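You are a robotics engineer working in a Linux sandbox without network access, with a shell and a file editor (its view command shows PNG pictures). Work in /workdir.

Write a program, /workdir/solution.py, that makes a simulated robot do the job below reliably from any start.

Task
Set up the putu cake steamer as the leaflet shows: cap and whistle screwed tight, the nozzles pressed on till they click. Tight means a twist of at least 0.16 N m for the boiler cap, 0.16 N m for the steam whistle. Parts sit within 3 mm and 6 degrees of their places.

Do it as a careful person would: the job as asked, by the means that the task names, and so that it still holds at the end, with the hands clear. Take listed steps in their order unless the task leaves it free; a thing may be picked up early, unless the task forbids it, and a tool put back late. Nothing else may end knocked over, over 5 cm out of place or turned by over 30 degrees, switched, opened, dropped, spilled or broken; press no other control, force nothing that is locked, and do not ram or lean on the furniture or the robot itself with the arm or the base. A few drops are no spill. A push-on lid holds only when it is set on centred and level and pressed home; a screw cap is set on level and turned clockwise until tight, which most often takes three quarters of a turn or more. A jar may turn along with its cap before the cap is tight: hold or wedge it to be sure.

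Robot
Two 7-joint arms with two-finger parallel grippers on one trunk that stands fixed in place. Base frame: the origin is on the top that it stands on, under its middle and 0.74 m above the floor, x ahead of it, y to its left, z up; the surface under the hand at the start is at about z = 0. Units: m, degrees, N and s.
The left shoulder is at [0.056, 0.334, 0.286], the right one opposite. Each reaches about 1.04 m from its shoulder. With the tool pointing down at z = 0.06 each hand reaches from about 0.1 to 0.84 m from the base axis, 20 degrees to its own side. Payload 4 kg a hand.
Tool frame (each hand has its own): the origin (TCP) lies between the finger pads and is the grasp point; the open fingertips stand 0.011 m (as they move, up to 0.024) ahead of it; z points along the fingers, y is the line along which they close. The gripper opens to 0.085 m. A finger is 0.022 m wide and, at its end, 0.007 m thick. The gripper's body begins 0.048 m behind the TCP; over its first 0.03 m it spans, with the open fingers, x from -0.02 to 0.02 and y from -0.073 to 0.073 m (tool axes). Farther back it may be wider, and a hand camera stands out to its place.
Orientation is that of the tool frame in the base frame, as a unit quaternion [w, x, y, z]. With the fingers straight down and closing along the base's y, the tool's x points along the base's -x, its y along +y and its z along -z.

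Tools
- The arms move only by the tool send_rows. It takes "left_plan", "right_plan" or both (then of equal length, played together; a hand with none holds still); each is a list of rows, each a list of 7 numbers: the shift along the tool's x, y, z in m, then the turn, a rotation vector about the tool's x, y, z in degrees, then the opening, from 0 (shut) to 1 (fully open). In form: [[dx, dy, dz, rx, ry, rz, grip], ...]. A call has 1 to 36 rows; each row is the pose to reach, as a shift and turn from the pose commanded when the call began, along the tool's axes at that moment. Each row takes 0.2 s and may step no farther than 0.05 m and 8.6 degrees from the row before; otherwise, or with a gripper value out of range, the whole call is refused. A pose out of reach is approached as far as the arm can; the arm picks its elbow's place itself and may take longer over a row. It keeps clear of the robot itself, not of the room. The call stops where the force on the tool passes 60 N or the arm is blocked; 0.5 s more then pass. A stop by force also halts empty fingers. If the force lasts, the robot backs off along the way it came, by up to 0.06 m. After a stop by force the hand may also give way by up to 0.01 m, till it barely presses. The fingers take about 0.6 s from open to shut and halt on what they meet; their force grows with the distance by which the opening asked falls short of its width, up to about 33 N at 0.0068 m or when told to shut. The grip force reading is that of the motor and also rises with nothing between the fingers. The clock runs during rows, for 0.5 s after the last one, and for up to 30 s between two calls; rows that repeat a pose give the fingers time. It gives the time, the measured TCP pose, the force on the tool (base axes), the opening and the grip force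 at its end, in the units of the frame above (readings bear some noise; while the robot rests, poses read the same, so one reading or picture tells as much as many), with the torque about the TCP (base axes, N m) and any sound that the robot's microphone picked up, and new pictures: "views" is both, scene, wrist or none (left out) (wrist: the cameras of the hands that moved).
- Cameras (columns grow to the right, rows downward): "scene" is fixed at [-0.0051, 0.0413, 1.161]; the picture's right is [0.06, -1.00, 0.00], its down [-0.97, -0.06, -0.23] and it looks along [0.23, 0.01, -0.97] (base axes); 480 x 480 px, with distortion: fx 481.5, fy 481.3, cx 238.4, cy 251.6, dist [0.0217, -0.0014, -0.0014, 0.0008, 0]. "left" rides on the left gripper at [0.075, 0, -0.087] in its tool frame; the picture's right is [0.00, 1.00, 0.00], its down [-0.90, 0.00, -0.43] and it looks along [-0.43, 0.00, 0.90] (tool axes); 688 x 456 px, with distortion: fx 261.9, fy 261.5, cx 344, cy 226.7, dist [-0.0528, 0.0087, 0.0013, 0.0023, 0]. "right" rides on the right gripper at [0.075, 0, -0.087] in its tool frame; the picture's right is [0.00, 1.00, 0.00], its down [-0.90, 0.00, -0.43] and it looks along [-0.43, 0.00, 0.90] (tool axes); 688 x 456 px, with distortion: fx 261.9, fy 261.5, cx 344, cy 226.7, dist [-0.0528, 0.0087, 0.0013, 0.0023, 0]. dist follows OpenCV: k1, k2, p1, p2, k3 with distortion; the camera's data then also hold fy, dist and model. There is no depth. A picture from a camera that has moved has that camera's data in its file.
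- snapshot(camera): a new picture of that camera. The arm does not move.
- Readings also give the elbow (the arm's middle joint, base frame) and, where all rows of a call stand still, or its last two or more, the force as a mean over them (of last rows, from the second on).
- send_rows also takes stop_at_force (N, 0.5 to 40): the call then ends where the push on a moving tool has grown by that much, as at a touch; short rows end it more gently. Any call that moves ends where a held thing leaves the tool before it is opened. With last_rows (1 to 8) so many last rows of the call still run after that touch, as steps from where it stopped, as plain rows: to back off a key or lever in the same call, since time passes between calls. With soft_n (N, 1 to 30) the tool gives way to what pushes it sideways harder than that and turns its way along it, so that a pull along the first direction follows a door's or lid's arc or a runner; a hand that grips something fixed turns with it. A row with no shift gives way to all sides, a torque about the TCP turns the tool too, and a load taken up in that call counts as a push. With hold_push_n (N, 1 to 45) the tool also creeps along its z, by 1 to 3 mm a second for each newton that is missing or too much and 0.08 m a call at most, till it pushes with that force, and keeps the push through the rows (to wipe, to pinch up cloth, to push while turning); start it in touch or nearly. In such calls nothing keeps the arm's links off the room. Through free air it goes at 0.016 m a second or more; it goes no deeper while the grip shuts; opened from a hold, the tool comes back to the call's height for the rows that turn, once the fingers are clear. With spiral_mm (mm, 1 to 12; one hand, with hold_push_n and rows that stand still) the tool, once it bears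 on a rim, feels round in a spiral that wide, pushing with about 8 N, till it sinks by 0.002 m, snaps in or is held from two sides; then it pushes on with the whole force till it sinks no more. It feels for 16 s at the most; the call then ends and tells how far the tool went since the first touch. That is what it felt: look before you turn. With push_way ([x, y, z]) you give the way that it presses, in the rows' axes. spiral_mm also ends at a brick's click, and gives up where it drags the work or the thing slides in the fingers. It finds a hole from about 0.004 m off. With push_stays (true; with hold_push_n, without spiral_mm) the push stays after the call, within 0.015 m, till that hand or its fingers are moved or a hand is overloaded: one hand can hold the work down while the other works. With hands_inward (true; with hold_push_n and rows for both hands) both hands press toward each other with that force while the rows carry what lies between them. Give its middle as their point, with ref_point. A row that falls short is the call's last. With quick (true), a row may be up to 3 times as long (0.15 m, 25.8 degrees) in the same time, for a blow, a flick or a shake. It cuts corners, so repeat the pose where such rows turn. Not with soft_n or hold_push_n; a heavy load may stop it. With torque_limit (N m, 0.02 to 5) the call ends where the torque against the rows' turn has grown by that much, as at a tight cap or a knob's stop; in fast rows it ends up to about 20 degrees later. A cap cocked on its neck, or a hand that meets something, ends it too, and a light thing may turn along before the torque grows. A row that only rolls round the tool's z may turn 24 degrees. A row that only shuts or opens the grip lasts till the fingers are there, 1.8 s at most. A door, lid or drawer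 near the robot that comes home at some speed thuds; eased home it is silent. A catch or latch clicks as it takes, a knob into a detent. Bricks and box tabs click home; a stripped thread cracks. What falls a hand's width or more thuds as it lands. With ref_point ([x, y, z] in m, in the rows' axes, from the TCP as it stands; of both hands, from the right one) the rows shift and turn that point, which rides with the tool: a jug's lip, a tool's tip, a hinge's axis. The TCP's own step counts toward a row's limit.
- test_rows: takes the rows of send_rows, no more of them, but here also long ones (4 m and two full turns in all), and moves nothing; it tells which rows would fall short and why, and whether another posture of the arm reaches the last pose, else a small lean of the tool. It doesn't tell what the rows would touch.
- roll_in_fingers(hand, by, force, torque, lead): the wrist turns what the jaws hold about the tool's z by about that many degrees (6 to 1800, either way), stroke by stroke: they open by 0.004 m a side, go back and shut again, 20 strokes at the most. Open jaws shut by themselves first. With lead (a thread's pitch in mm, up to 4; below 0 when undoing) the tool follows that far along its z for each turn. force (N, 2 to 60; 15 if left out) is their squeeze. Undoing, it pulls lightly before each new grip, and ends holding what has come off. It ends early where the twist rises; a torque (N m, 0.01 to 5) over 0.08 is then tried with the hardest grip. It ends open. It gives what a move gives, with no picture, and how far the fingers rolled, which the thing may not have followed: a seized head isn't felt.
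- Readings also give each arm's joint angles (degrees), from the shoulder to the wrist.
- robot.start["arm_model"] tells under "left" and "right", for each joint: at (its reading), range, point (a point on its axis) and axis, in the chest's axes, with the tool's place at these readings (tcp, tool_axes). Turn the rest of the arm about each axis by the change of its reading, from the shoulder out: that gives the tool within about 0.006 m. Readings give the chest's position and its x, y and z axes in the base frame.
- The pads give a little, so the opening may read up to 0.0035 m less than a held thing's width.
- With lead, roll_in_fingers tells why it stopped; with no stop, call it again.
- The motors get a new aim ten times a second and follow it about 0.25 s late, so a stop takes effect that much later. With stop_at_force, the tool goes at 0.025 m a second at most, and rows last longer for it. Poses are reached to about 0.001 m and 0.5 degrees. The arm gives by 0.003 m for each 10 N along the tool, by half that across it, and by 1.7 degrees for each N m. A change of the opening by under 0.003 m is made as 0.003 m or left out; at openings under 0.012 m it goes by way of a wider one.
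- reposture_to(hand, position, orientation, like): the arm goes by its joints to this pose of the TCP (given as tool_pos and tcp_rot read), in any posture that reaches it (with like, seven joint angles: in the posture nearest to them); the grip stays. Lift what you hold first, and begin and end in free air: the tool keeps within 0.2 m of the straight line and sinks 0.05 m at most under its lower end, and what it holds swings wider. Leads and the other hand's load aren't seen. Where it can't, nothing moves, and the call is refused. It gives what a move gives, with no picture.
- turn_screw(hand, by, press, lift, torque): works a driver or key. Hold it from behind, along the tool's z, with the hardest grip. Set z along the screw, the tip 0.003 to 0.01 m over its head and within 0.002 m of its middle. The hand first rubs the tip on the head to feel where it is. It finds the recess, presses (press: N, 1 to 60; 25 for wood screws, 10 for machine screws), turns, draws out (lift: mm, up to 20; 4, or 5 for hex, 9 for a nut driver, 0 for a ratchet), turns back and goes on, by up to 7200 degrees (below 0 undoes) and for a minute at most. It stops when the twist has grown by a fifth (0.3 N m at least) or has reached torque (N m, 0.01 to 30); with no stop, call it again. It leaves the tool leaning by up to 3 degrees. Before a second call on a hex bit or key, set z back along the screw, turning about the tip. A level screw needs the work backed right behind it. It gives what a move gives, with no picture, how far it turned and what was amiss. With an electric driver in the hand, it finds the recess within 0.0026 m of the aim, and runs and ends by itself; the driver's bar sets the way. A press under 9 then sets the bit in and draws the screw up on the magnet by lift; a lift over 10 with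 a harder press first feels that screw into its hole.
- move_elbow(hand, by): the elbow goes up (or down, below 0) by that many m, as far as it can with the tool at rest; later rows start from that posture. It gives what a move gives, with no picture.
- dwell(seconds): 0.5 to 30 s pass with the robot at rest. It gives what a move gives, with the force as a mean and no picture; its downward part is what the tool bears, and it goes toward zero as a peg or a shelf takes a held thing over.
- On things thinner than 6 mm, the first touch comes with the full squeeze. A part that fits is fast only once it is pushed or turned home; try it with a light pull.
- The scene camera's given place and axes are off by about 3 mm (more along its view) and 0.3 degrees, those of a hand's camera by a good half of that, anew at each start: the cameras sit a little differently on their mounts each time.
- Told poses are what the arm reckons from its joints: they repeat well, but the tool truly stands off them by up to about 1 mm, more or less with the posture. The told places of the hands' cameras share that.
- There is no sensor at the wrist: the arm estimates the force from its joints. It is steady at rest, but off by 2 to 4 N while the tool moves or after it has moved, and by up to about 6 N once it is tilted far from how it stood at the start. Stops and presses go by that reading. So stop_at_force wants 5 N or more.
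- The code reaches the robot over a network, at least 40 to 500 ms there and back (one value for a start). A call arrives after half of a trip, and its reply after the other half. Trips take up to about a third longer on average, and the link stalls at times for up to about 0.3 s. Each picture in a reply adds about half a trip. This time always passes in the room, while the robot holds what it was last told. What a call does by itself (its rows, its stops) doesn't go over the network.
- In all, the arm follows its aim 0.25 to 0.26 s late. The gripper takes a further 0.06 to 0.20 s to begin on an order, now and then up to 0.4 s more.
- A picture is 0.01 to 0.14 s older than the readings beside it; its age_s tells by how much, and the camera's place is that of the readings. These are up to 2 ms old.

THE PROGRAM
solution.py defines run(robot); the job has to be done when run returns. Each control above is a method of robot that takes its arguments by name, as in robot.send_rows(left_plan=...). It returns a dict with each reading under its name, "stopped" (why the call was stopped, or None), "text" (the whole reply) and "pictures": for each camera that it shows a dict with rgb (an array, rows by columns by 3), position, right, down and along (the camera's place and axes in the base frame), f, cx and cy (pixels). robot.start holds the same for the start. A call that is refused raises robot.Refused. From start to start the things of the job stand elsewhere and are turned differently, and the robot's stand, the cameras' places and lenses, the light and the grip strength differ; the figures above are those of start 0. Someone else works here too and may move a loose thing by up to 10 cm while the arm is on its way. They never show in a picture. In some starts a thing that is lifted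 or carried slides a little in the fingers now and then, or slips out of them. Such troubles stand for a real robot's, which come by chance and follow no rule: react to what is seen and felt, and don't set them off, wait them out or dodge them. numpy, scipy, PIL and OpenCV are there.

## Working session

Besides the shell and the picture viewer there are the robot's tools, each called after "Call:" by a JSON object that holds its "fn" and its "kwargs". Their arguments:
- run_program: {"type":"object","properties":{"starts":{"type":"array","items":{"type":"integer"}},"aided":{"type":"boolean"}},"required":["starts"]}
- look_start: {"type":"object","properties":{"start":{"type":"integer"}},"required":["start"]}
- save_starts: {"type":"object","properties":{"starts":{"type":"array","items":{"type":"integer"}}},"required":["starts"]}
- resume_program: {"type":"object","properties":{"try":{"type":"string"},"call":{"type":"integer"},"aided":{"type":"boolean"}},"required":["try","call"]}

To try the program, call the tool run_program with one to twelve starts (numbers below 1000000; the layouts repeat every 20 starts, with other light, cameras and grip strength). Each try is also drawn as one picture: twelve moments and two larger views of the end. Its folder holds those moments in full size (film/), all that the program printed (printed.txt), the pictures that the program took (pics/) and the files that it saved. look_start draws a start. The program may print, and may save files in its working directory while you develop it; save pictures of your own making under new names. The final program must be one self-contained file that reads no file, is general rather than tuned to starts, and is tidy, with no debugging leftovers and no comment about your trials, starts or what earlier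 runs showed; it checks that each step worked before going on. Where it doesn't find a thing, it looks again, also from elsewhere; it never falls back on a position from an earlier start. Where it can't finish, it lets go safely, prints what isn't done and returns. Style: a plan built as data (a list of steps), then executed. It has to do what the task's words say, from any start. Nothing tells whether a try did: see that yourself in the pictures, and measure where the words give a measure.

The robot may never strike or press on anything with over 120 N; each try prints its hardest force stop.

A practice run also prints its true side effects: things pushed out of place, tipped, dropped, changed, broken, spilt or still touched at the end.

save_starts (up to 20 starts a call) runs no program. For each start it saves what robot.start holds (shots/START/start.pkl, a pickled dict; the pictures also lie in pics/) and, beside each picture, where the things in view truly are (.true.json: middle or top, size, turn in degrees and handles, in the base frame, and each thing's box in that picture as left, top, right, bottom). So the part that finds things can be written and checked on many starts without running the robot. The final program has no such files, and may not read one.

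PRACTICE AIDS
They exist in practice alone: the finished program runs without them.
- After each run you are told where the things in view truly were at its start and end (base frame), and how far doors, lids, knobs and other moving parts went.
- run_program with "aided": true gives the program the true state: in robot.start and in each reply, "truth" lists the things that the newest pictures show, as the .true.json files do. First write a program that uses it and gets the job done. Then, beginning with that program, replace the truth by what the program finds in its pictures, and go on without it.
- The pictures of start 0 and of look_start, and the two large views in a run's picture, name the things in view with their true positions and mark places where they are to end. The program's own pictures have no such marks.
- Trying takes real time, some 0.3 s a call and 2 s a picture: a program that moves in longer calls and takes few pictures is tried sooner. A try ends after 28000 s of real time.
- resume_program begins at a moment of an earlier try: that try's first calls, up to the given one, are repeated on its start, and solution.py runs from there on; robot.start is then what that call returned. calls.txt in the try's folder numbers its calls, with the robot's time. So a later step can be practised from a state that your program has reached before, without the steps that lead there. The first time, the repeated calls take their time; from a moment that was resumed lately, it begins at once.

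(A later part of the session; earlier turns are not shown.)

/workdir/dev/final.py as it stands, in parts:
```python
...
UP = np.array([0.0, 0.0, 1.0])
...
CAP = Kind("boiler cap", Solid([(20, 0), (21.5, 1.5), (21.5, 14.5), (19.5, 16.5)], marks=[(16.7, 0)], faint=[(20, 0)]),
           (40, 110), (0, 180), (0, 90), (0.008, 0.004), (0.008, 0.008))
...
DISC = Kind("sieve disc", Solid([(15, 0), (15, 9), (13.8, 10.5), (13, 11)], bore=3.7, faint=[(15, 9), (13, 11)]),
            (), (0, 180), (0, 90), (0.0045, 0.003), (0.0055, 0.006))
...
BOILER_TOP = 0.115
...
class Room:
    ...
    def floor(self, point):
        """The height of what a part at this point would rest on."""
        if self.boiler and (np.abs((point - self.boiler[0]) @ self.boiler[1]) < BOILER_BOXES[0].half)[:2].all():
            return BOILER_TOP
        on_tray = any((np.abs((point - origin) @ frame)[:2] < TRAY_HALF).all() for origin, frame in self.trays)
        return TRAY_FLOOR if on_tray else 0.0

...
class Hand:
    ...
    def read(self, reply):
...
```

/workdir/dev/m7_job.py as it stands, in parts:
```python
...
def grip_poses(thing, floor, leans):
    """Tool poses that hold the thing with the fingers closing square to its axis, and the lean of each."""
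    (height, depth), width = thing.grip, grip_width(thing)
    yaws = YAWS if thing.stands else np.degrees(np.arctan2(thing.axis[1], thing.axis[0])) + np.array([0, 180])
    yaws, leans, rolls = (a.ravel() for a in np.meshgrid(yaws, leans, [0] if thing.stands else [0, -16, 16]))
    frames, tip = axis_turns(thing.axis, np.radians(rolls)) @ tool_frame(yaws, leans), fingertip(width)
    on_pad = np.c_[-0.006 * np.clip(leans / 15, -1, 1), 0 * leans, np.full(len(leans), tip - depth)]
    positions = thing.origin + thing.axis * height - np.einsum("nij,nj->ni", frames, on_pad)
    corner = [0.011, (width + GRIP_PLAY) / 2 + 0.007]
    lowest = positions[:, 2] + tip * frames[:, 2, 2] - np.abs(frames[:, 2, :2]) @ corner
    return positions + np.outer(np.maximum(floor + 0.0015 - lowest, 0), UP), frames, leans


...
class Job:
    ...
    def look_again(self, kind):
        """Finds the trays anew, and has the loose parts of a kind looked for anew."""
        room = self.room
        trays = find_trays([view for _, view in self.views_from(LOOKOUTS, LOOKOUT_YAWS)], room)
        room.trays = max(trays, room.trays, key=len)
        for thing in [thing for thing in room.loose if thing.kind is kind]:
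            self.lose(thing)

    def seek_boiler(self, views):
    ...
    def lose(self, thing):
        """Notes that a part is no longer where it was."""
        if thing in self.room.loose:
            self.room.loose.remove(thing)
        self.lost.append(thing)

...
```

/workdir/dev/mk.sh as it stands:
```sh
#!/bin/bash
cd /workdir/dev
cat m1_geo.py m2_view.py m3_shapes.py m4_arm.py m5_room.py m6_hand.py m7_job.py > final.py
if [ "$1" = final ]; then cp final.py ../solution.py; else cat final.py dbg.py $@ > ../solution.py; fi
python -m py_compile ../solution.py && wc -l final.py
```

```bash
cd /workdir/dev; awk '/#151 way/,/#175 /' ../runs/032_start31/log.txt | cut -c1-200 | head -60; grep "examine sieve" ../runs/032_start31/log.txt | head -40 | cut -c1-150; grep -A3 "#5[0-2] " ../runs/032_start31/log.txt | grep send | cut -c1-330
```

```text
1531.2 #151 way right cost 11.0 yaw -99 lean 24 [0.3706, 0.083, 0.1484] shelf   cpu 1.2
1534.3 #152     send r  [0.3706, 0.0836, 0.2468] F [-2.7, -0.3, -0.3] g 0.0291 q [49, 19, 6, 100, -23, 44, 51] 
1535.7 #153     send r  [0.3703, 0.0831, 0.1936] F [-2.6, 2.4, 0.3] g 0.0291 q [47, 23, 3, 106, -27, 35, 56] 
1541.6 #154     send r {'stop_at_force': 6} [0.3702, 0.0833, 0.1481] F [-2.9, 0.8, 2.6] g 0.0291 q [44, 28, -1, 109, -30, 27, 61] {'stopped': "26 (right hand): touch; the commanded pose now lies on th
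1542.7 #155     send r  [0.3702, 0.0833, 0.148] F [-2.8, 1.0, 2.3] g 0.0477 q [44, 28, -1, 109, -30, 27, 61] 
1544.4 #156     send r  [0.3709, 0.0824, 0.2436] F [-3.0, 2.1, -0.6] g 0.0477 q [47, 19, 3, 101, -22, 43, 51] 
1547.9 #157     repo r  [0.2157, -0.3289, 0.3889] F [-2.2, 0.9, 0.0] g 0.0477 q [1, -22, 1, 108, 0, 94, 50] 
1550.8 #158     repo l  [0.4212, 0.3159, 0.283] F [0.3, 0.1, -0.4] g 0.0851 q [-1, 14, 2, 96, -5, 77, 148] 
1550.8 #159 look 36 left
1553.1 #160     repo l  [0.2906, 0.3056, 0.2538] F [0.9, 1.9, -1.3] g 0.0851 q [0, -2, 0, 120, -5, 69, 148] 
1553.1 #161 look 37 left
1554.7 #162     send r  [0.2161, -0.3287, 0.3889] F [-2.2, 1.0, 0.1] g 0.0851 q [1, -22, 1, 108, 0, 94, 50] 
1558.7 #163     repo r  [0.3812, -0.0555, 0.2831] F [-1.8, 0.1, 0.7] g 0.0851 q [34, 19, -1, 89, -7, 75, 112] 
1558.7 #164 look 38 right
1561.7 #165     repo r  [0.4204, -0.3159, 0.2736] F [-0.7, 1.7, -1.1] g 0.0851 q [0, 14, 2, 97, -5, 76, 149] 
1561.7 #166 look 39 right
1564.2 #167     repo r  [0.2606, -0.3155, 0.2437] F [0.2, 0.2, 1.4] g 0.0851 q [-2, -5, 1, 125, -4, 68, 150] 
1564.2 #168 look 40 right
1567.7 #169     repo l  [0.4348, 0.1182, 0.2255] F [-1.4, 0.7, -2.0] g 0.0851 q [18, 26, -2, 91, -14, 71, 121] 
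1567.7 #170 look 41 left
1567.7 #170 confirm False 3 refuted []
1570.2 #171     repo l  [0.3424, 0.1667, 0.2599] F [-0.9, 0.4, -0.5] g 0.0851 q [11, 15, 0, 104, -21, 77, 132] 
1570.2 #172 look 42 left
1570.2 #172 confirm False 3 refuted []
1573.2 #173     repo l  [0.3626, 0.0265, 0.2892] F [-0.2, 2.1, -2.2] g 0.0851 q [29, 21, 1, 89, -24, 79, 114] 
1573.2 #174 look 43 left
1573.2 #174 confirm False 1 refuted []
1576.7 #175     repo l  [0.3863, 0.3398, 0.284] F [-0.5, 0.9, 0.1] g 0.0851 q [6, 6, 16, 105, -9, 72, 119] 
1170.4 #22   examine sieve disc [0.358, -0.105] 0.51 TRUE err=[1.3, 0.8, -0.3] tilt=180 yaw=151.0
1229.3 #39   examine sieve disc [0.372, 0.085] 0.46 TRUE err=[0.2, 0.3, -0.1] tilt=90 yaw=75.0
1299.5 #65   examine sieve disc [0.37, 0.082] 0.39 TRUE err=[0.4, 0.1, 0.1] tilt=90 yaw=168.0
1350.4 #86   examine sieve disc [0.371, 0.083] 0.41 TRUE err=[0.2, -0.6, 0.2] tilt=90 yaw=168.0
1400.8 #107   examine sieve disc [0.372, 0.084] 0.45 TRUE err=[0.7, -0.2, 0.1] tilt=90 yaw=168.0
1473.6 #133   examine sieve disc [0.372, 0.085] 0.39 TRUE err=[0.8, -0.2, 0.1] tilt=90 yaw=170.0
1253.1 #50     send r {'stop_at_force': 6} [0.3077, -0.0246, 0.1556] F [0.3, 3.2, 2.3] g 0.0296 q [8, 45, 0, 117, -62, 73, -17] {'stopped': "7 (right hand): touch; the commanded pose now lies on the row's line, as far along as the tool got", '7 (right hand)': "touch; the commanded pose now lies on the row's line, as far along as
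1270.4 #51     send r {'hold_push_n': 8, 'spiral_mm': 4} [0.3083, -0.0215, 0.1556] F [-2.3, 0.4, 7.6] g 0.0296 q [9, 46, -1, 114, -60, 74, -19] {'the right tool went since the first touch': [0.0006, 0.0031, -0.0001]}
1271.9 #52     send r  [0.3088, -0.0252, 0.2066] F [-0.7, 0.9, -0.5] g 0.0296 q [9, 39, -1, 114, -58, 78, -26] 
```

```bash
cd /workdir/dev; python - <<'E'
p='m7_job.py'; s=open(p).read()
old='''    on_pad = np.c_[-0.006 * np.clip(leans / 15, -1, 1), 0 * leans, np.full(len(leans), tip - depth)]
'''
new='''    upward = thing.axis if thing.kind in (CAP, DISC) and not thing.stands else UP     # where the pads may stand out
    on_pad = np.c_[-0.006 * np.clip(4 * frames[:, :, 0] @ upward, -1, 1), 0 * leans, np.full(len(leans), tip - depth)]
'''
assert old in s; s=s.replace(old,new)
old='''        """Finds the trays anew, and has the loose parts of a kind looked for anew."""'''
new='''        """Finds the trays anew, and has the parts of a kind that lie on them or on the table looked for anew."""'''
assert old in s; s=s.replace(old,new)
old='''        for thing in [thing for thing in room.loose if thing.kind is kind]:
            self.lose(thing)
'''
new='''        for thing in [thing for thing in room.loose if thing.kind is kind and room.floor(thing.middle) < BOILER_TOP]:
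            self.lose(thing)
'''
assert old in s; s=s.replace(old,new)
open(p,'w').write(s)
E
./mk.sh res.py; awk 'length>120' final.py
```

```text
2139 final.py
```

Call:
{"fn": "resume_program", "kwargs": {"try": "runs/028_start31", "call": 465, "aided": true}}

```text
start 31: the program ran to its end; ended at 1275 s after 64 calls; force stops 0; side effects: none; picture: runs/033_start31/film.png
truly, at the start (base frame, m): steamer boiler middle [0.34, 0.085, 0.068], turned -90.0 degrees; sieve disc middle [0.119, -0.156, 0.006], turned -17.0 degrees; green bamboo tube middle [0.384, -0.195, 0.042], turned -130.0 degrees; sieve disc middle [0.242, -0.15, 0.01], turned 28.0 degrees; yellow bamboo tube middle [0.242, -0.339, 0.042], turned 112.0 degrees; sieve disc middle [0.1, -0.23, 0.006], turned -114.0 degrees; green bamboo tube middle [0.345, -0.293, 0.042], turned -44.0 degrees; sieve disc middle [0.322, -0.127, 0.01], turned -12.0 degrees; yellow bamboo tube middle [0.312, -0.207, 0.042], turned -132.0 degrees; boiler cap middle [0.424, 0.512, 0.012], turned -81.0 degrees; steam whistle middle [0.424, 0.342, 0.016], turned -94.0 degrees; steam nozzle middle [0.24, 0.49, 0.022], turned 180.0 degrees; steam nozzle middle [0.342, 0.423, 0.022], turned -154.0 degrees; steam nozzle middle [0.243, 0.392, 0.022], turned -12.0 degrees; steam nozzle middle [0.403, 0.26, 0.022], turned -52.0 degrees; steamer leaflet middle [0.574, 0.404, 0.133], turned -90.0 degrees
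truly, at the end (base frame, m): steamer boiler middle [0.34, 0.085, 0.068], turned -90.0 degrees; sieve disc middle [0.299, 0.116, 0.142], turned 13.0 degrees; green bamboo tube middle [0.384, -0.195, 0.042], turned -130.0 degrees; sieve disc middle [0.299, 0.178, 0.142], turned 103.0 degrees; yellow bamboo tube middle [0.242, -0.339, 0.042], turned 112.0 degrees; sieve disc middle [0.299, 0.055, 0.142], turned -86.0 degrees; green bamboo tube middle [0.345, -0.293, 0.042], turned -44.0 degrees; sieve disc middle [0.298, -0.009, 0.142], turned 48.0 degrees; yellow bamboo tube middle [0.312, -0.207, 0.042], turned -132.0 degrees; boiler cap middle [0.386, 0.159, 0.131], turned 174.0 degrees; steam whistle middle [0.385, 0.009, 0.154], turned 164.0 degrees; steam nozzle middle [0.298, -0.008, 0.133], turned 25.0 degrees; steam nozzle middle [0.298, 0.054, 0.133], turned -179.0 degrees; steam nozzle middle [0.298, 0.116, 0.133], turned -112.0 degrees; steam nozzle middle [0.299, 0.178, 0.133], turned -99.0 degrees; white tray middle [0.315, 0.39, 0.007], turned -90.0 degrees
The steamer is set up.
```

```bash
cd /workdir/dev; python - <<'E'
import ast,re
s=open('final.py').read(); t=ast.parse(s)
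names=set()
for n in ast.walk(t):
    if isinstance(n,(ast.FunctionDef,ast.ClassDef)): names.add(n.name)
    if isinstance(n,ast.Assign):
        for x in ast.walk(n):
            if isinstance(x,ast.Name) and isinstance(x.ctx,ast.Store): names.add(x.id)
            if isinstance(x,ast.Attribute) and isinstance(x.ctx,ast.Store): names.add(x.attr)
    if isinstance(n,(ast.Import,ast.ImportFrom)):
        for a in n.names: names.add(a.name)
for n in sorted(names):
    if len(re.findall(r'\b'+n+r'\b',s))<2: print('unused',n)
E
grep -n -i "trial\|run 0\|start [0-9]\|debug\|truth\|open(" final.py; python -m pyflakes final.py 2>&1 | head; ./mk.sh; cp final.py bak/final.c10b.py
```

```text
unused __str__
unused numpy
python3.13: No module named pyflakes
2139 final.py
```

Call:
{"fn": "run_program", "kwargs": {"starts": [40,41,42,43,44,45,46,47]}}

```text
start 40: the program ran to its end; ended at 916 s after 367 calls; force stops 0; side effects: none; picture: runs/034_start40/film.png
truly, at the start (base frame, m): steamer boiler middle [0.27, 0.039, 0.068], turned 96.0 degrees; green bamboo tube middle [0.373, -0.16, 0.042], turned -9.0 degrees; sieve disc middle [0.221, -0.279, 0.01], turned -135.0 degrees; yellow bamboo tube middle [0.303, -0.18, 0.042], turned 23.0 degrees; sieve disc middle [0.284, -0.268, 0.01], turned -177.0 degrees; green bamboo tube middle [0.362, -0.298, 0.042], turned 113.0 degrees; sieve disc middle [0.24, -0.369, 0.01], turned -180.0 degrees; yellow bamboo tube middle [0.298, -0.361, 0.042], turned -174.0 degrees; boiler cap middle [0.412, 0.382, 0.012], turned 109.0 degrees; steam whistle middle [0.379, 0.307, 0.016], turned -112.0 degrees; steam nozzle middle [0.24, 0.44, 0.022], turned 180.0 degrees; steam nozzle middle [0.314, 0.404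, 0.022], turned 81.0 degrees; steam nozzle middle [0.24, 0.306, 0.022], turned -180.0 degrees; steam nozzle middle [0.31, 0.239, 0.022], turned -180.0 degrees; steamer leaflet middle [0.596, 0.339, 0.133], turned -88.0 degrees; black tray middle [0.315, -0.27, 0.007], turned -90.0 degrees
truly, at the end (base frame, m): steamer boiler middle [0.27, 0.039, 0.068], turned 96.0 degrees; sieve disc middle [0.309, 0.073, 0.142], turned -30.0 degrees; green bamboo tube middle [0.322, -0.049, 0.174], turned 21.0 degrees; sieve disc middle [0.314, 0.012, 0.142], turned -180.0 degrees; yellow bamboo tube middle [0.315, 0.013, 0.174], turned 68.0 degrees; green bamboo tube middle [0.309, 0.074, 0.174], turned 158.0 degrees; yellow bamboo tube middle [0.303, 0.135, 0.174], turned -174.0 degrees; boiler cap middle [0.232, -0.04, 0.131], turned 125.0 degrees; steam whistle middle [0.218, 0.109, 0.154], turned 65.0 degrees; steam nozzle middle [0.303, 0.136, 0.133], turned -164.0 degrees; steam nozzle middle [0.309, 0.074, 0.133], turned 42.0 degrees; steam nozzle middle [0.315, 0.012, 0.133], turned -151.0 degrees; steam nozzle middle [0.321, -0.05, 0.133], turned 166.0 degrees; white tray middle [0.315, 0.34, 0.007], turned -90.0 degrees; black tray middle [0.315, -0.27, 0.007], turned -90.0 degrees
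the fingers missed the steam nozzle; trying again
The steamer is set up.

start 41: the program ran to its end; ended at 916 s after 342 calls; force stops 0; side effects: none; picture: runs/034_start41/film.png
truly, at the start (base frame, m): steamer boiler middle [0.3, 0.043, 0.068], turned 15.0 degrees; sieve disc middle [0.24, -0.171, 0.01], turned 180.0 degrees; green bamboo tube middle [0.307, -0.392, 0.042], turned -20.0 degrees; sieve disc middle [0.267, -0.261, 0.01], turned -94.0 degrees; yellow bamboo tube middle [0.421, -0.346, 0.042], turned 98.0 degrees; sieve disc middle [0.125, -0.265, 0.006], turned -148.0 degrees; green bamboo tube middle [0.449, -0.169, 0.043], turned 90.0 degrees; sieve disc middle [0.252, -0.323, 0.01], turned 175.0 degrees; yellow bamboo tube middle [0.345, -0.232, 0.042], turned -142.0 degrees; boiler cap middle [0.4, 0.252, 0.012], turned -36.0 degrees; steam whistle middle [0.341, 0.398, 0.016], turned -80.0 degrees; steam nozzle middle [0.24, 0.44, 0.022], turned 180.0 degrees; steam nozzle middle [0.317, 0.297, 0.022], turned 166.0 degrees; steam nozzle middle [0.24, 0.306, 0.022], turned 180.0 degrees; steam nozzle middle [0.25, 0.241, 0.022], turned 174.0 degrees; black tray middle [0.315, -0.27, 0.007], turned -90.0 degrees
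truly, at the end (base frame, m): steamer boiler middle [0.3, 0.044, 0.068], turned 15.0 degrees; green bamboo tube middle [0.221, -0.021, 0.174], turned 11.0 degrees; yellow bamboo tube middle [0.4, 0.027, 0.174], turned -174.0 degrees; sieve disc middle [0.4, 0.027, 0.142], turned -105.0 degrees; green bamboo tube middle [0.34, 0.009, 0.174], turned 73.0 degrees; sieve disc middle [0.34, 0.01, 0.142], turned -169.0 degrees; yellow bamboo tube middle [0.28, -0.007, 0.174], turned -83.0 degrees; boiler cap middle [0.216, 0.068, 0.131], turned -65.0 degrees; steam whistle middle [0.361, 0.106, 0.154], turned 59.0 degrees; steam nozzle middle [0.4, 0.026, 0.133], turned 135.0 degrees; steam nozzle middle [0.28, -0.005, 0.133], turned 135.0 degrees; steam nozzle middle [0.34, 0.011, 0.133], turned -166.0 degrees; steam nozzle middle [0.22, -0.021, 0.133], turned 174.0 degrees; white tray middle [0.315, 0.34, 0.007], turned -90.0 degrees; black tray middle [0.317, -0.268, 0.007], turned -91.0 degrees
The steamer is set up.

start 42: the program ran to its end; ended at 823 s after 334 calls; force stops 0; side effects: none; picture: runs/034_start42/film.png
truly, at the start (base frame, m): steamer boiler middle [0.372, -0.011, 0.068], turned -89.0 degrees; sieve disc middle [0.223, -0.264, 0.01], turned -19.0 degrees; green bamboo tube middle [0.329, -0.358, 0.042], turned -4.0 degrees; yellow bamboo tube middle [0.261, -0.361, 0.042], turned -10.0 degrees; sieve disc middle [0.273, -0.274, 0.01], turned 15.0 degrees; green bamboo tube middle [0.41, -0.406, 0.042], turned -25.0 degrees; sieve disc middle [0.346, -0.241, 0.01], turned 102.0 degrees; yellow bamboo tube middle [0.32, -0.446, 0.042], turned 84.0 degrees; boiler cap middle [0.324, 0.403, 0.012], turned 79.0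 degrees; steam whistle middle [0.408, 0.369, 0.016], turned 118.0 degrees; steam nozzle middle [0.24, 0.39, 0.022], turned -180.0 degrees; steam nozzle middle [0.41, 0.265, 0.022], turned 33.0 degrees; steam nozzle middle [0.239, 0.294, 0.022], turned -62.0 degrees; steam nozzle middle [0.323, 0.168, 0.022], turned 73.0 degrees; steamer leaflet middle [0.588, 0.261, 0.133], turned -89.0 degrees; white tray middle [0.315, 0.29, 0.007], turned -90.0 degrees
truly, at the end (base frame, m): steamer boiler middle [0.372, -0.011, 0.068], turned -89.0 degrees; sieve disc middle [0.331, -0.043, 0.142], turned 56.0 degrees; green bamboo tube middle [0.329, 0.081, 0.174], turned 11.0 degrees; yellow bamboo tube middle [0.33, 0.018, 0.174], turned 79.0 degrees; sieve disc middle [0.33, 0.019, 0.142], turned 90.0 degrees; green bamboo tube middle [0.33, -0.043, 0.174], turned 65.0 degrees; sieve disc middle [0.329, 0.082, 0.142], turned 117.0 degrees; yellow bamboo tube middle [0.331, -0.105, 0.174], turned 159.0 degrees; boiler cap middle [0.416, 0.064, 0.131], turned 50.0 degrees; steam whistle middle [0.418, -0.086, 0.154], turned 90.0 degrees; steam nozzle middle [0.332, -0.105, 0.133], turned -151.0 degrees; steam nozzle middle [0.33, 0.019, 0.133], turned -43.0 degrees; steam nozzle middle [0.331, -0.043, 0.133], turned -92.0 degrees; steam nozzle middle [0.329, 0.081, 0.133], turned 29.0 degrees; black tray middle [0.315, -0.32, 0.007], turned -90.0 degrees; white tray middle [0.315, 0.29, 0.007], turned -90.0 degrees
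The steamer is set up.

start 43: the program ran to its end; ended at 916 s after 387 calls; force stops 0; side effects: none; picture: runs/034_start43/film.png
truly, at the start (base frame, m): steamer boiler middle [0.339, -0.012, 0.068], turned -95.0 degrees; sieve disc middle [0.254, -0.263, 0.01], turned 117.0 degrees; green bamboo tube middle [0.401, -0.204, 0.042], turned -21.0 degrees; sieve disc middle [0.144, -0.309, 0.006], turned 88.0 degrees; yellow bamboo tube middle [0.379, -0.358, 0.042], turned -39.0 degrees; sieve disc middle [0.286, -0.336, 0.01], turned 50.0 degrees; green bamboo tube middle [0.4, -0.287, 0.042], turned 180.0 degrees; sieve disc middle [0.313, -0.437, 0.01], turned 154.0 degrees; yellow bamboo tube middle [0.318, -0.245, 0.042], turned 129.0 degrees; boiler cap middle [0.409, 0.431, 0.012], turned -137.0 degrees; steam whistle middle [0.401, 0.179, 0.016], turned -164.0 degrees; steam nozzle middle [0.236, 0.4, 0.022], turned -178.0 degrees; steam nozzle middle [0.309, 0.303, 0.022], turned 158.0 degrees; steam nozzle middle [0.241, 0.266, 0.022], turned -178.0 degrees; steam nozzle middle [0.406, 0.297, 0.022], turned -53.0 degrees; black tray middle [0.315, -0.32, 0.007], turned -90.0 degrees
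truly, at the end (base frame, m): steamer boiler middle [0.339, -0.012, 0.068], turned -95.0 degrees; sieve disc middle [0.305, 0.084, 0.142], turned 72.0 degrees; green bamboo tube middle [0.304, 0.084, 0.174], turned 32.0 degrees; yellow bamboo tube middle [0.288, -0.1, 0.174], turned 36.0 degrees; sieve disc middle [0.299, 0.022, 0.142], turned 49.0 degrees; green bamboo tube middle [0.292, -0.04, 0.174], turned -150.0 degrees; yellow bamboo tube middle [0.299, 0.023, 0.174], turned 144.0 degrees; boiler cap middle [0.39, 0.059, 0.131], turned -148.0 degrees; steam whistle middle [0.377, -0.091, 0.154], turned -107.0 degrees; steam nozzle middle [0.289, -0.101, 0.133], turned -164.0 degrees; steam nozzle middle [0.3, 0.023, 0.133], turned 83.0 degrees; steam nozzle middle [0.305, 0.084, 0.133], turned -178.0 degrees; steam nozzle middle [0.294, -0.039, 0.133], turned -144.0 degrees; black tray middle [0.315, -0.32, 0.007], turned -90.0 degrees; white tray middle [0.314, 0.302, 0.007], turned -88.0 degrees
the right arm refused to move: it found no way there; nothing moved; trying again
The steamer is set up.

start 44: the program ran to its end; ended at 874 s after 358 calls; force stops 0; side effects: none; picture: runs/034_start44/film.png
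truly, at the start (base frame, m): steamer boiler middle [0.327, -0.017, 0.068], turned 172.0 degrees; sieve disc middle [0.222, -0.348, 0.01], turned -179.0 degrees; green bamboo tube middle [0.323, -0.263, 0.042], turned -52.0 degrees; sieve disc middle [0.244, -0.269, 0.01], turned 33.0 degrees; yellow bamboo tube middle [0.353, -0.408, 0.042], turned -116.0 degrees; sieve disc middle [0.078, -0.246, 0.006], turned -102.0 degrees; green bamboo tube middle [0.401, -0.267, 0.042], turned 96.0 degrees; sieve disc middle [0.292, -0.381, 0.01], turned 91.0 degrees; yellow bamboo tube middle [0.426, -0.401, 0.042], turned -25.0 degrees; boiler cap middle [0.339, 0.348, 0.012], turned -19.0 degrees; steam whistle middle [0.419, 0.319, 0.016], turned 110.0 degrees; steam nozzle middle [0.239, 0.339, 0.022], turned 147.0 degrees; steam nozzle middle [0.383, 0.484, 0.018], turned 168.0 degrees; steam nozzle middle [0.24, 0.256, 0.022], turned 180.0 degrees; steam nozzle middle [0.381, 0.165, 0.022], turned 147.0 degrees; steamer leaflet middle [0.599, 0.31, 0.133], turned -88.0 degrees
truly, at the end (base frame, m): steamer boiler middle [0.326, -0.018, 0.068], turned 172.0 degrees; sieve disc middle [0.302, 0.028, 0.142], turned 151.0 degrees; green bamboo tube middle [0.302, 0.028, 0.174], turned -53.0 degrees; yellow bamboo tube middle [0.241, 0.037, 0.174], turned -26.0 degrees; green bamboo tube middle [0.425, 0.01, 0.174], turned 126.0 degrees; sieve disc middle [0.24, 0.037, 0.142], turned 75.0 degrees; yellow bamboo tube middle [0.364, 0.018, 0.174], turned 5.0 degrees; boiler cap middle [0.394, -0.073, 0.131], turned -17.0 degrees; steam whistle middle [0.246, -0.051, 0.154], turned 29.0 degrees; steam nozzle middle [0.302, 0.028, 0.133], turned 162.0 degrees; steam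 nozzle middle [0.24, 0.037, 0.133], turned 33.0 degrees; steam nozzle middle [0.363, 0.02, 0.133], turned -153.0 degrees; steam nozzle middle [0.425, 0.011, 0.133], turned 131.0 degrees; black tray middle [0.319, -0.315, 0.007], turned -88.0 degrees; white tray middle [0.315, 0.29, 0.007], turned -90.0 degrees
the fingers missed the steam nozzle; trying again
The steamer is set up.

start 45: the program ran to its end; ended at 1057 s after 383 calls; force stops 1, the hardest at 60 N; side effects: none; picture: runs/034_start45/film.png
truly, at the start (base frame, m): steamer boiler middle [0.264, 0.088, 0.068], turned -180.0 degrees; sieve disc middle [0.132, -0.126, 0.006], turned 101.0 degrees; green bamboo tube middle [0.339, -0.18, 0.042], turned 154.0 degrees; sieve disc middle [0.128, -0.221, 0.006], turned 125.0 degrees; yellow bamboo tube middle [0.413, -0.095, 0.042], turned 9.0 degrees; sieve disc middle [0.24, -0.253, 0.01], turned 180.0 degrees; green bamboo tube middle [0.413, -0.172, 0.042], turned -25.0 degrees; sieve disc middle [0.279, -0.32, 0.01], turned 131.0 degrees; yellow bamboo tube middle [0.42, -0.305, 0.042], turned -114.0 degrees; boiler cap middle [0.426, 0.432, 0.012], turned 58.0 degrees; steam whistle middle [0.364, 0.507, 0.019], turned -92.0 degrees; steam nozzle middle [0.244, 0.464, 0.022], turned -66.0 degrees; steam nozzle middle [0.359, 0.274, 0.022], turned -2.0 degrees; steam nozzle middle [0.227, 0.25, 0.023], turned -92.0 degrees; steam nozzle middle [0.332, 0.351, 0.022], turned -150.0 degrees; steamer leaflet middle [0.583, 0.376, 0.133], turned -91.0 degrees
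truly, at the end (base frame, m): steamer boiler middle [0.265, 0.087, 0.068], turned -180.0 degrees; sieve disc middle [0.171, 0.128, 0.142], turned 162.0 degrees; green bamboo tube middle [0.233, 0.128, 0.174], turned 169.0 degrees; yellow bamboo tube middle [0.295, 0.129, 0.174], turned 54.0 degrees; green bamboo tube middle [0.357, 0.13, 0.174], turned -11.0 degrees; sieve disc middle [0.234, 0.128, 0.142], turned 71.0 degrees; yellow bamboo tube middle [0.171, 0.128, 0.174], turned -86.0 degrees; boiler cap middle [0.34, 0.043, 0.131], turned -60.0 degrees; steam whistle middle [0.19, 0.042, 0.154], turned 34.0 degrees; steam nozzle middle [0.233, 0.129, 0.133], turned -94.0 degrees; steam nozzle middle [0.357, 0.13, 0.133], turned -17.0 degrees; steam nozzle middle [0.171, 0.129, 0.133], turned -97.0 degrees; steam nozzle middle [0.295, 0.129, 0.133], turned 135.0 degrees; white tray middle [0.323, 0.396, 0.007], turned -92.0 degrees; black tray middle [0.315, -0.22, 0.007], turned -90.0 degrees
the fingers missed the steam whistle; trying again
The steamer is set up.

start 46: the program ran to its end; ended at 968 s after 420 calls; force stops 0; side effects: none; picture: runs/034_start46/film.png
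truly, at the start (base frame, m): steamer boiler middle [0.362, -0.049, 0.068], turned 179.0 degrees; sieve disc middle [0.19, -0.221, 0.01], turned 180.0 degrees; green bamboo tube middle [0.374, -0.307, 0.042], turned 49.0 degrees; sieve disc middle [0.055, -0.227, 0.006], turned 44.0 degrees; yellow bamboo tube middle [0.35, -0.42, 0.042], turned 180.0 degrees; sieve disc middle [0.189, -0.294, 0.01], turned 128.0 degrees; green bamboo tube middle [0.362, -0.235, 0.042], turned -53.0 degrees; sieve disc middle [0.272, -0.274, 0.01], turned -121.0 degrees; yellow bamboo tube middle [0.24, -0.412, 0.042], turned -120.0 degrees; boiler cap middle [0.289, 0.494, 0.008], turned -46.0 degrees; steam whistle middle [0.317, 0.234, 0.016], turned 36.0 degrees; steam nozzle middle [0.19, 0.39, 0.022], turned 180.0 degrees; steam nozzle middle [0.344, 0.159, 0.022], turned -27.0 degrees; steam nozzle middle [0.19, 0.256, 0.022], turned 180.0 degrees; steam nozzle middle [0.304, 0.319, 0.022], turned -75.0 degrees; steamer leaflet middle [0.554, 0.295, 0.133], turned -87.0 degrees
truly, at the end (base frame, m): steamer boiler middle [0.362, -0.049, 0.068], turned 179.0 degrees; sieve disc middle [0.27, -0.006, 0.142], turned -76.0 degrees; green bamboo tube middle [0.332, -0.007, 0.174], turned 94.0 degrees; sieve disc middle [0.332, -0.007, 0.142], turned 44.0 degrees; yellow bamboo tube middle [0.395, -0.008, 0.174], turned -135.0 degrees; sieve disc middle [0.394, -0.008, 0.142], turned 68.0 degrees; green bamboo tube middle [0.457, -0.009, 0.174], turned 1.0 degrees; sieve disc middle [0.456, -0.009, 0.142], turned 164.0 degrees; yellow bamboo tube middle [0.271, -0.006, 0.174], turned -90.0 degrees; boiler cap middle [0.436, -0.096, 0.131], turned 180.0 degrees; steam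 whistle middle [0.286, -0.093, 0.154], turned 54.0 degrees; steam nozzle middle [0.27, -0.006, 0.133], turned 164.0 degrees; steam nozzle middle [0.456, -0.009, 0.133], turned -90.0 degrees; steam nozzle middle [0.394, -0.008, 0.133], turned -152.0 degrees; steam nozzle middle [0.332, -0.007, 0.133], turned -76.0 degrees; black tray middle [0.265, -0.32, 0.007], turned -90.0 degrees
the steam whistle slipped out of the fingers; looking for it
the fingers missed the sieve disc; trying again
the sieve disc slipped out of the fingers; looking for it
The steamer is set up.

start 47: the program ran to its end; ended at 1105 s after 411 calls; force stops 0; side effects: none; picture: runs/034_start47/film.png
truly, at the start (base frame, m): steamer boiler middle [0.258, 0.014, 0.068], turned -178.0 degrees; sieve disc middle [0.19, -0.171, 0.01], turned 180.0 degrees; green bamboo tube middle [0.297, -0.217, 0.042], turned 21.0 degrees; sieve disc middle [0.172, -0.239, 0.01], turned -92.0 degrees; yellow bamboo tube middle [0.286, -0.292, 0.042], turned 99.0 degrees; sieve disc middle [0.064, -0.225, 0.006], turned -146.0 degrees; green bamboo tube middle [0.376, -0.159, 0.042], turned -71.0 degrees; sieve disc middle [0.284, -0.357, 0.01], turned -107.0 degrees; yellow bamboo tube middle [0.194, -0.379, 0.042], turned -119.0 degrees; boiler cap middle [0.33, 0.47, 0.012], turned -16.0 degrees; steam whistle middle [0.252, 0.482, 0.016], turned 170.0 degrees; steam nozzle middle [0.193, 0.221, 0.022], turned 9.0 degrees; steam nozzle middle [0.359, 0.241, 0.022], turned 15.0 degrees; steam nozzle middle [0.189, 0.446, 0.022], turned 164.0 degrees; steam nozzle middle [0.251, 0.313, 0.022], turned 146.0 degrees; steamer leaflet middle [0.557, 0.307, 0.133], turned -87.0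 degrees
truly, at the end (base frame, m): steamer boiler middle [0.258, 0.013, 0.068], turned -178.0 degrees; green bamboo tube middle [0.351, 0.059, 0.174], turned 96.0 degrees; sieve disc middle [0.288, 0.057, 0.142], turned -150.0 degrees; yellow bamboo tube middle [0.288, 0.057, 0.174], turned 174.0 degrees; sieve disc middle [0.163, 0.052, 0.142], turned -146.0 degrees; green bamboo tube middle [0.226, 0.054, 0.174], turned -27.0 degrees; sieve disc middle [0.226, 0.055, 0.142], turned -77.0 degrees; yellow bamboo tube middle [0.163, 0.053, 0.174], turned -119.0 degrees; boiler cap middle [0.334, -0.029, 0.131], turned -76.0 degrees; steam whistle middle [0.184, -0.034, 0.154], turned 23.0 degrees; steam nozzle middle [0.287, 0.056, 0.133], turned 25.0 degrees; steam nozzle middle [0.349, 0.058, 0.133], turned 33.0 degrees; steam nozzle middle [0.163, 0.052, 0.133], turned 149.0 degrees; steam nozzle middle [0.225, 0.054, 0.133], turned 146.0 degrees; white tray middle [0.269, 0.355, 0.007], turned -89.0 degrees; black tray middle [0.263, -0.269, 0.007], turned -91.0 degrees
the steam whistle slipped out of the fingers; looking for it
The steamer is set up.
```

```bash
cd /workdir/runs; for s in 40 41 42 43 44 45 46 47; do echo == $s; grep "survey\|FAIL\|FIND\|DRAW\|UNSURE" 034_start$s/log.txt | cut -c1-150; grep "roll" 034_start$s/log.txt | grep stopped | sed 's/.*stopped/stopped/' | cut -c1-140; done
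```

```text
== 40
  15.1 #10 survey cpu 26.2 14 things [[2.43, -0.13, -1.43, 0.08, -0.03, 0.14], [-0.34, 0.83, 0.44, -0.02, 0.0, 0.11]]
 494.3 #151 FAIL take the fingers missed the steam nozzle
 503.6 #158 FIND steam nozzle ('steam nozzle o=[373.8, 381.6, 2.4] a=[-0.003, -0.008, 1.0]', 0, '') cpu 10
 715.3 #256 aim offset [0.1849, 0.6066, 0.0] UNSURE 
 720.2 #259 aim offset [-0.0599, -0.1468, 0.0] UNSURE 
stopped': 'the twist at the wrist rose to the torque asked for', 'fingers rolled': 87.0, 'strokes': 3}
stopped': 'the twist at the wrist rose to the torque asked for', 'fingers rolled': 1.0, 'strokes': 2}
== 41
  10.7 #10 survey cpu 25.1 14 things [[0.42, 0.74, -1.42, 0.07, 0.01, -0.09], [-2.82, 0.06, 2.52, 0.09, 0.12, -0.14]]
stopped': 'the twist at the wrist rose to the torque asked for', 'fingers rolled': 1.0, 'strokes': 2}
stopped': 'the twist at the wrist rose to the torque asked for', 'fingers rolled': 2.0, 'strokes': 2}
== 42
  12.3 #10 survey cpu 26.0 14 things [[1.35, 1.64, -1.83, -0.07, 0.01, 0.09], [-1.71, -0.46, 1.34, -0.15, -0.12, -0.01]]
stopped': 'the twist at the wrist rose to the torque asked for', 'fingers rolled': 1.0, 'strokes': 2}
stopped': 'the twist at the wrist rose to the torque asked for', 'fingers rolled': 11.0, 'strokes': 2}
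== 43
  11.4 #10 survey cpu 26.8 14 things [[0.93, -1.5, 1.37, -0.07, -0.05, 0.09], [2.09, 1.13, -0.47, -0.07, 0.03, 0.12]]
  65.1 #18 DRAW [-0.0283, -0.0283, 0.0]
  82.9 #28 aim offset [0.1911, -0.018, 0.0] UNSURE 
  88.5 #33 aim offset [-0.0775, -0.2541, 0.0] UNSURE 
 297.6 #94 FAIL put the right arm refused to move: it found no way there; nothing moved
stopped': 'the twist at the wrist rose to the torque asked for', 'strokes': 2}
stopped': 'the twist at the wrist rose to the torque asked for', 'fingers rolled': 76.0, 'strokes': 2}
== 44
  17.2 #11 survey cpu 24.3 14 things [[2.58, 2.79, -2.83, -0.12, -0.05, 0.05], [1.01, 0.04, -1.2, 0.03, -0.03, 0.08]]
 443.3 #128 FAIL take the fingers missed the steam nozzle
 453.9 #135 FIND steam nozzle ('steam nozzle o=[279.0, 173.0, 2.9] a=[0.007, 0.025, 1.0]', 2, '') cpu 11
stopped': 'the twist at the wrist rose to the torque asked for', 'fingers rolled': 1.0, 'strokes': 2}
stopped': 'the twist at the wrist rose to the torque asked for', 'fingers rolled': 1.0, 'strokes': 2}
== 45
  19.4 #13 survey cpu 24.3 13 things [[-0.03, -0.63, 1.14, 0.06, -0.06, 0.12], [-3.12, -0.86, 1.28, 0.05, 0.11, -0.03]]
 217.6 #63 FAIL take the fingers missed the steam whistle
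 225.2 #70 FIND steam whistle ('steam whistle o=[366.3, 472.1, 17.6] a=[-0.062, 0.998, 0.0]', 90, '') cpu 6
 869.1 #276 FIND sieve disc ('sieve disc o=[130.9, -125.4, -0.1] a=[0.005, 0.002, 1.0]', 0, '') cpu 4
stopped': 'the twist at the wrist rose to the torque asked for', 'fingers rolled': 87.0, 'strokes': 3}
stopped': 'the twist at the wrist rose to the torque asked for', 'fingers rolled': 87.0, 'strokes': 3}
== 46
  11.1 #10 survey cpu 26.4 13 things [[2.3, -0.54, -1.4, 0.05, 0.02, -0.01], [-1.17, -0.81, 3.07, 0.06, 0.08, 0.1]]
 232.2 #65 FAIL take the steam whistle slipped out of the fingers
 242.8 #74 FIND steam whistle ('steam whistle o=[285.9, 212.5, 19.1] a=[0.808, 0.579, -0.11]', 96, '') cpu 6
 621.6 #224 FAIL take the fingers missed the sieve disc
 632.1 #231 FIND sieve disc ('sieve disc o=[274.6, -255.2, 4.6] a=[-0.005, 0.006, 1.0]', 0, '') cpu 3
 657.9 #242 aim offset [0.0183, 0.4489, 0.0] UNSURE 
 661.2 #244 aim offset [-0.2956, -0.4701, 0.0] UNSURE 
 689.6 #258 FAIL take the sieve disc slipped out of the fingers
 711.3 #270 FIND sieve disc ('sieve disc o=[55.4, -226.8, 0.1] a=[0.007, 0.006, 1.0]', 1, '') cpu 5
 803.3 #320 FIND sieve disc ('sieve disc o=[360.4, -79.3, 114.6] a=[-0.016, 0.003, 1.0]', 1, '') cpu 3
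stopped': 'the twist at the wrist rose to the torque asked for', 'strokes': 2}
stopped': 'the twist at the wrist rose to the torque asked for', 'fingers rolled': 111.0, 'strokes': 3}
== 47
  17.7 #10 survey cpu 23.5 13 things [[0.83, -1.13, 1.43, -0.1, -0.02, 0.01], [0.51, -0.25, 0.45, 0.09, -0.05, -0.02]]
 238.6 #63 FAIL take the steam whistle slipped out of the fingers
 251.4 #72 FIND steam whistle ('steam whistle o=[272.9, 484.9, 19.5] a=[-0.991, 0.069, -0.115]', 97, '') cpu 7
 534.6 #155 aim offset [-0.0, -0.0, 0.0] UNSURE 
 538.5 #157 aim offset [-0.3738, -0.1394, 0.0] UNSURE 
 826.9 #293 FIND sieve disc ('sieve disc o=[63.2, -224.0, -0.3] a=[0.007, -0.0, 1.0]', 0, '') cpu 5
stopped': 'the twist at the wrist rose to the torque asked for', 'fingers rolled': 2.0, 'strokes': 2}
stopped': 'the twist at the wrist rose to the torque asked for', 'fingers rolled': 76.0, 'strokes': 2}
```

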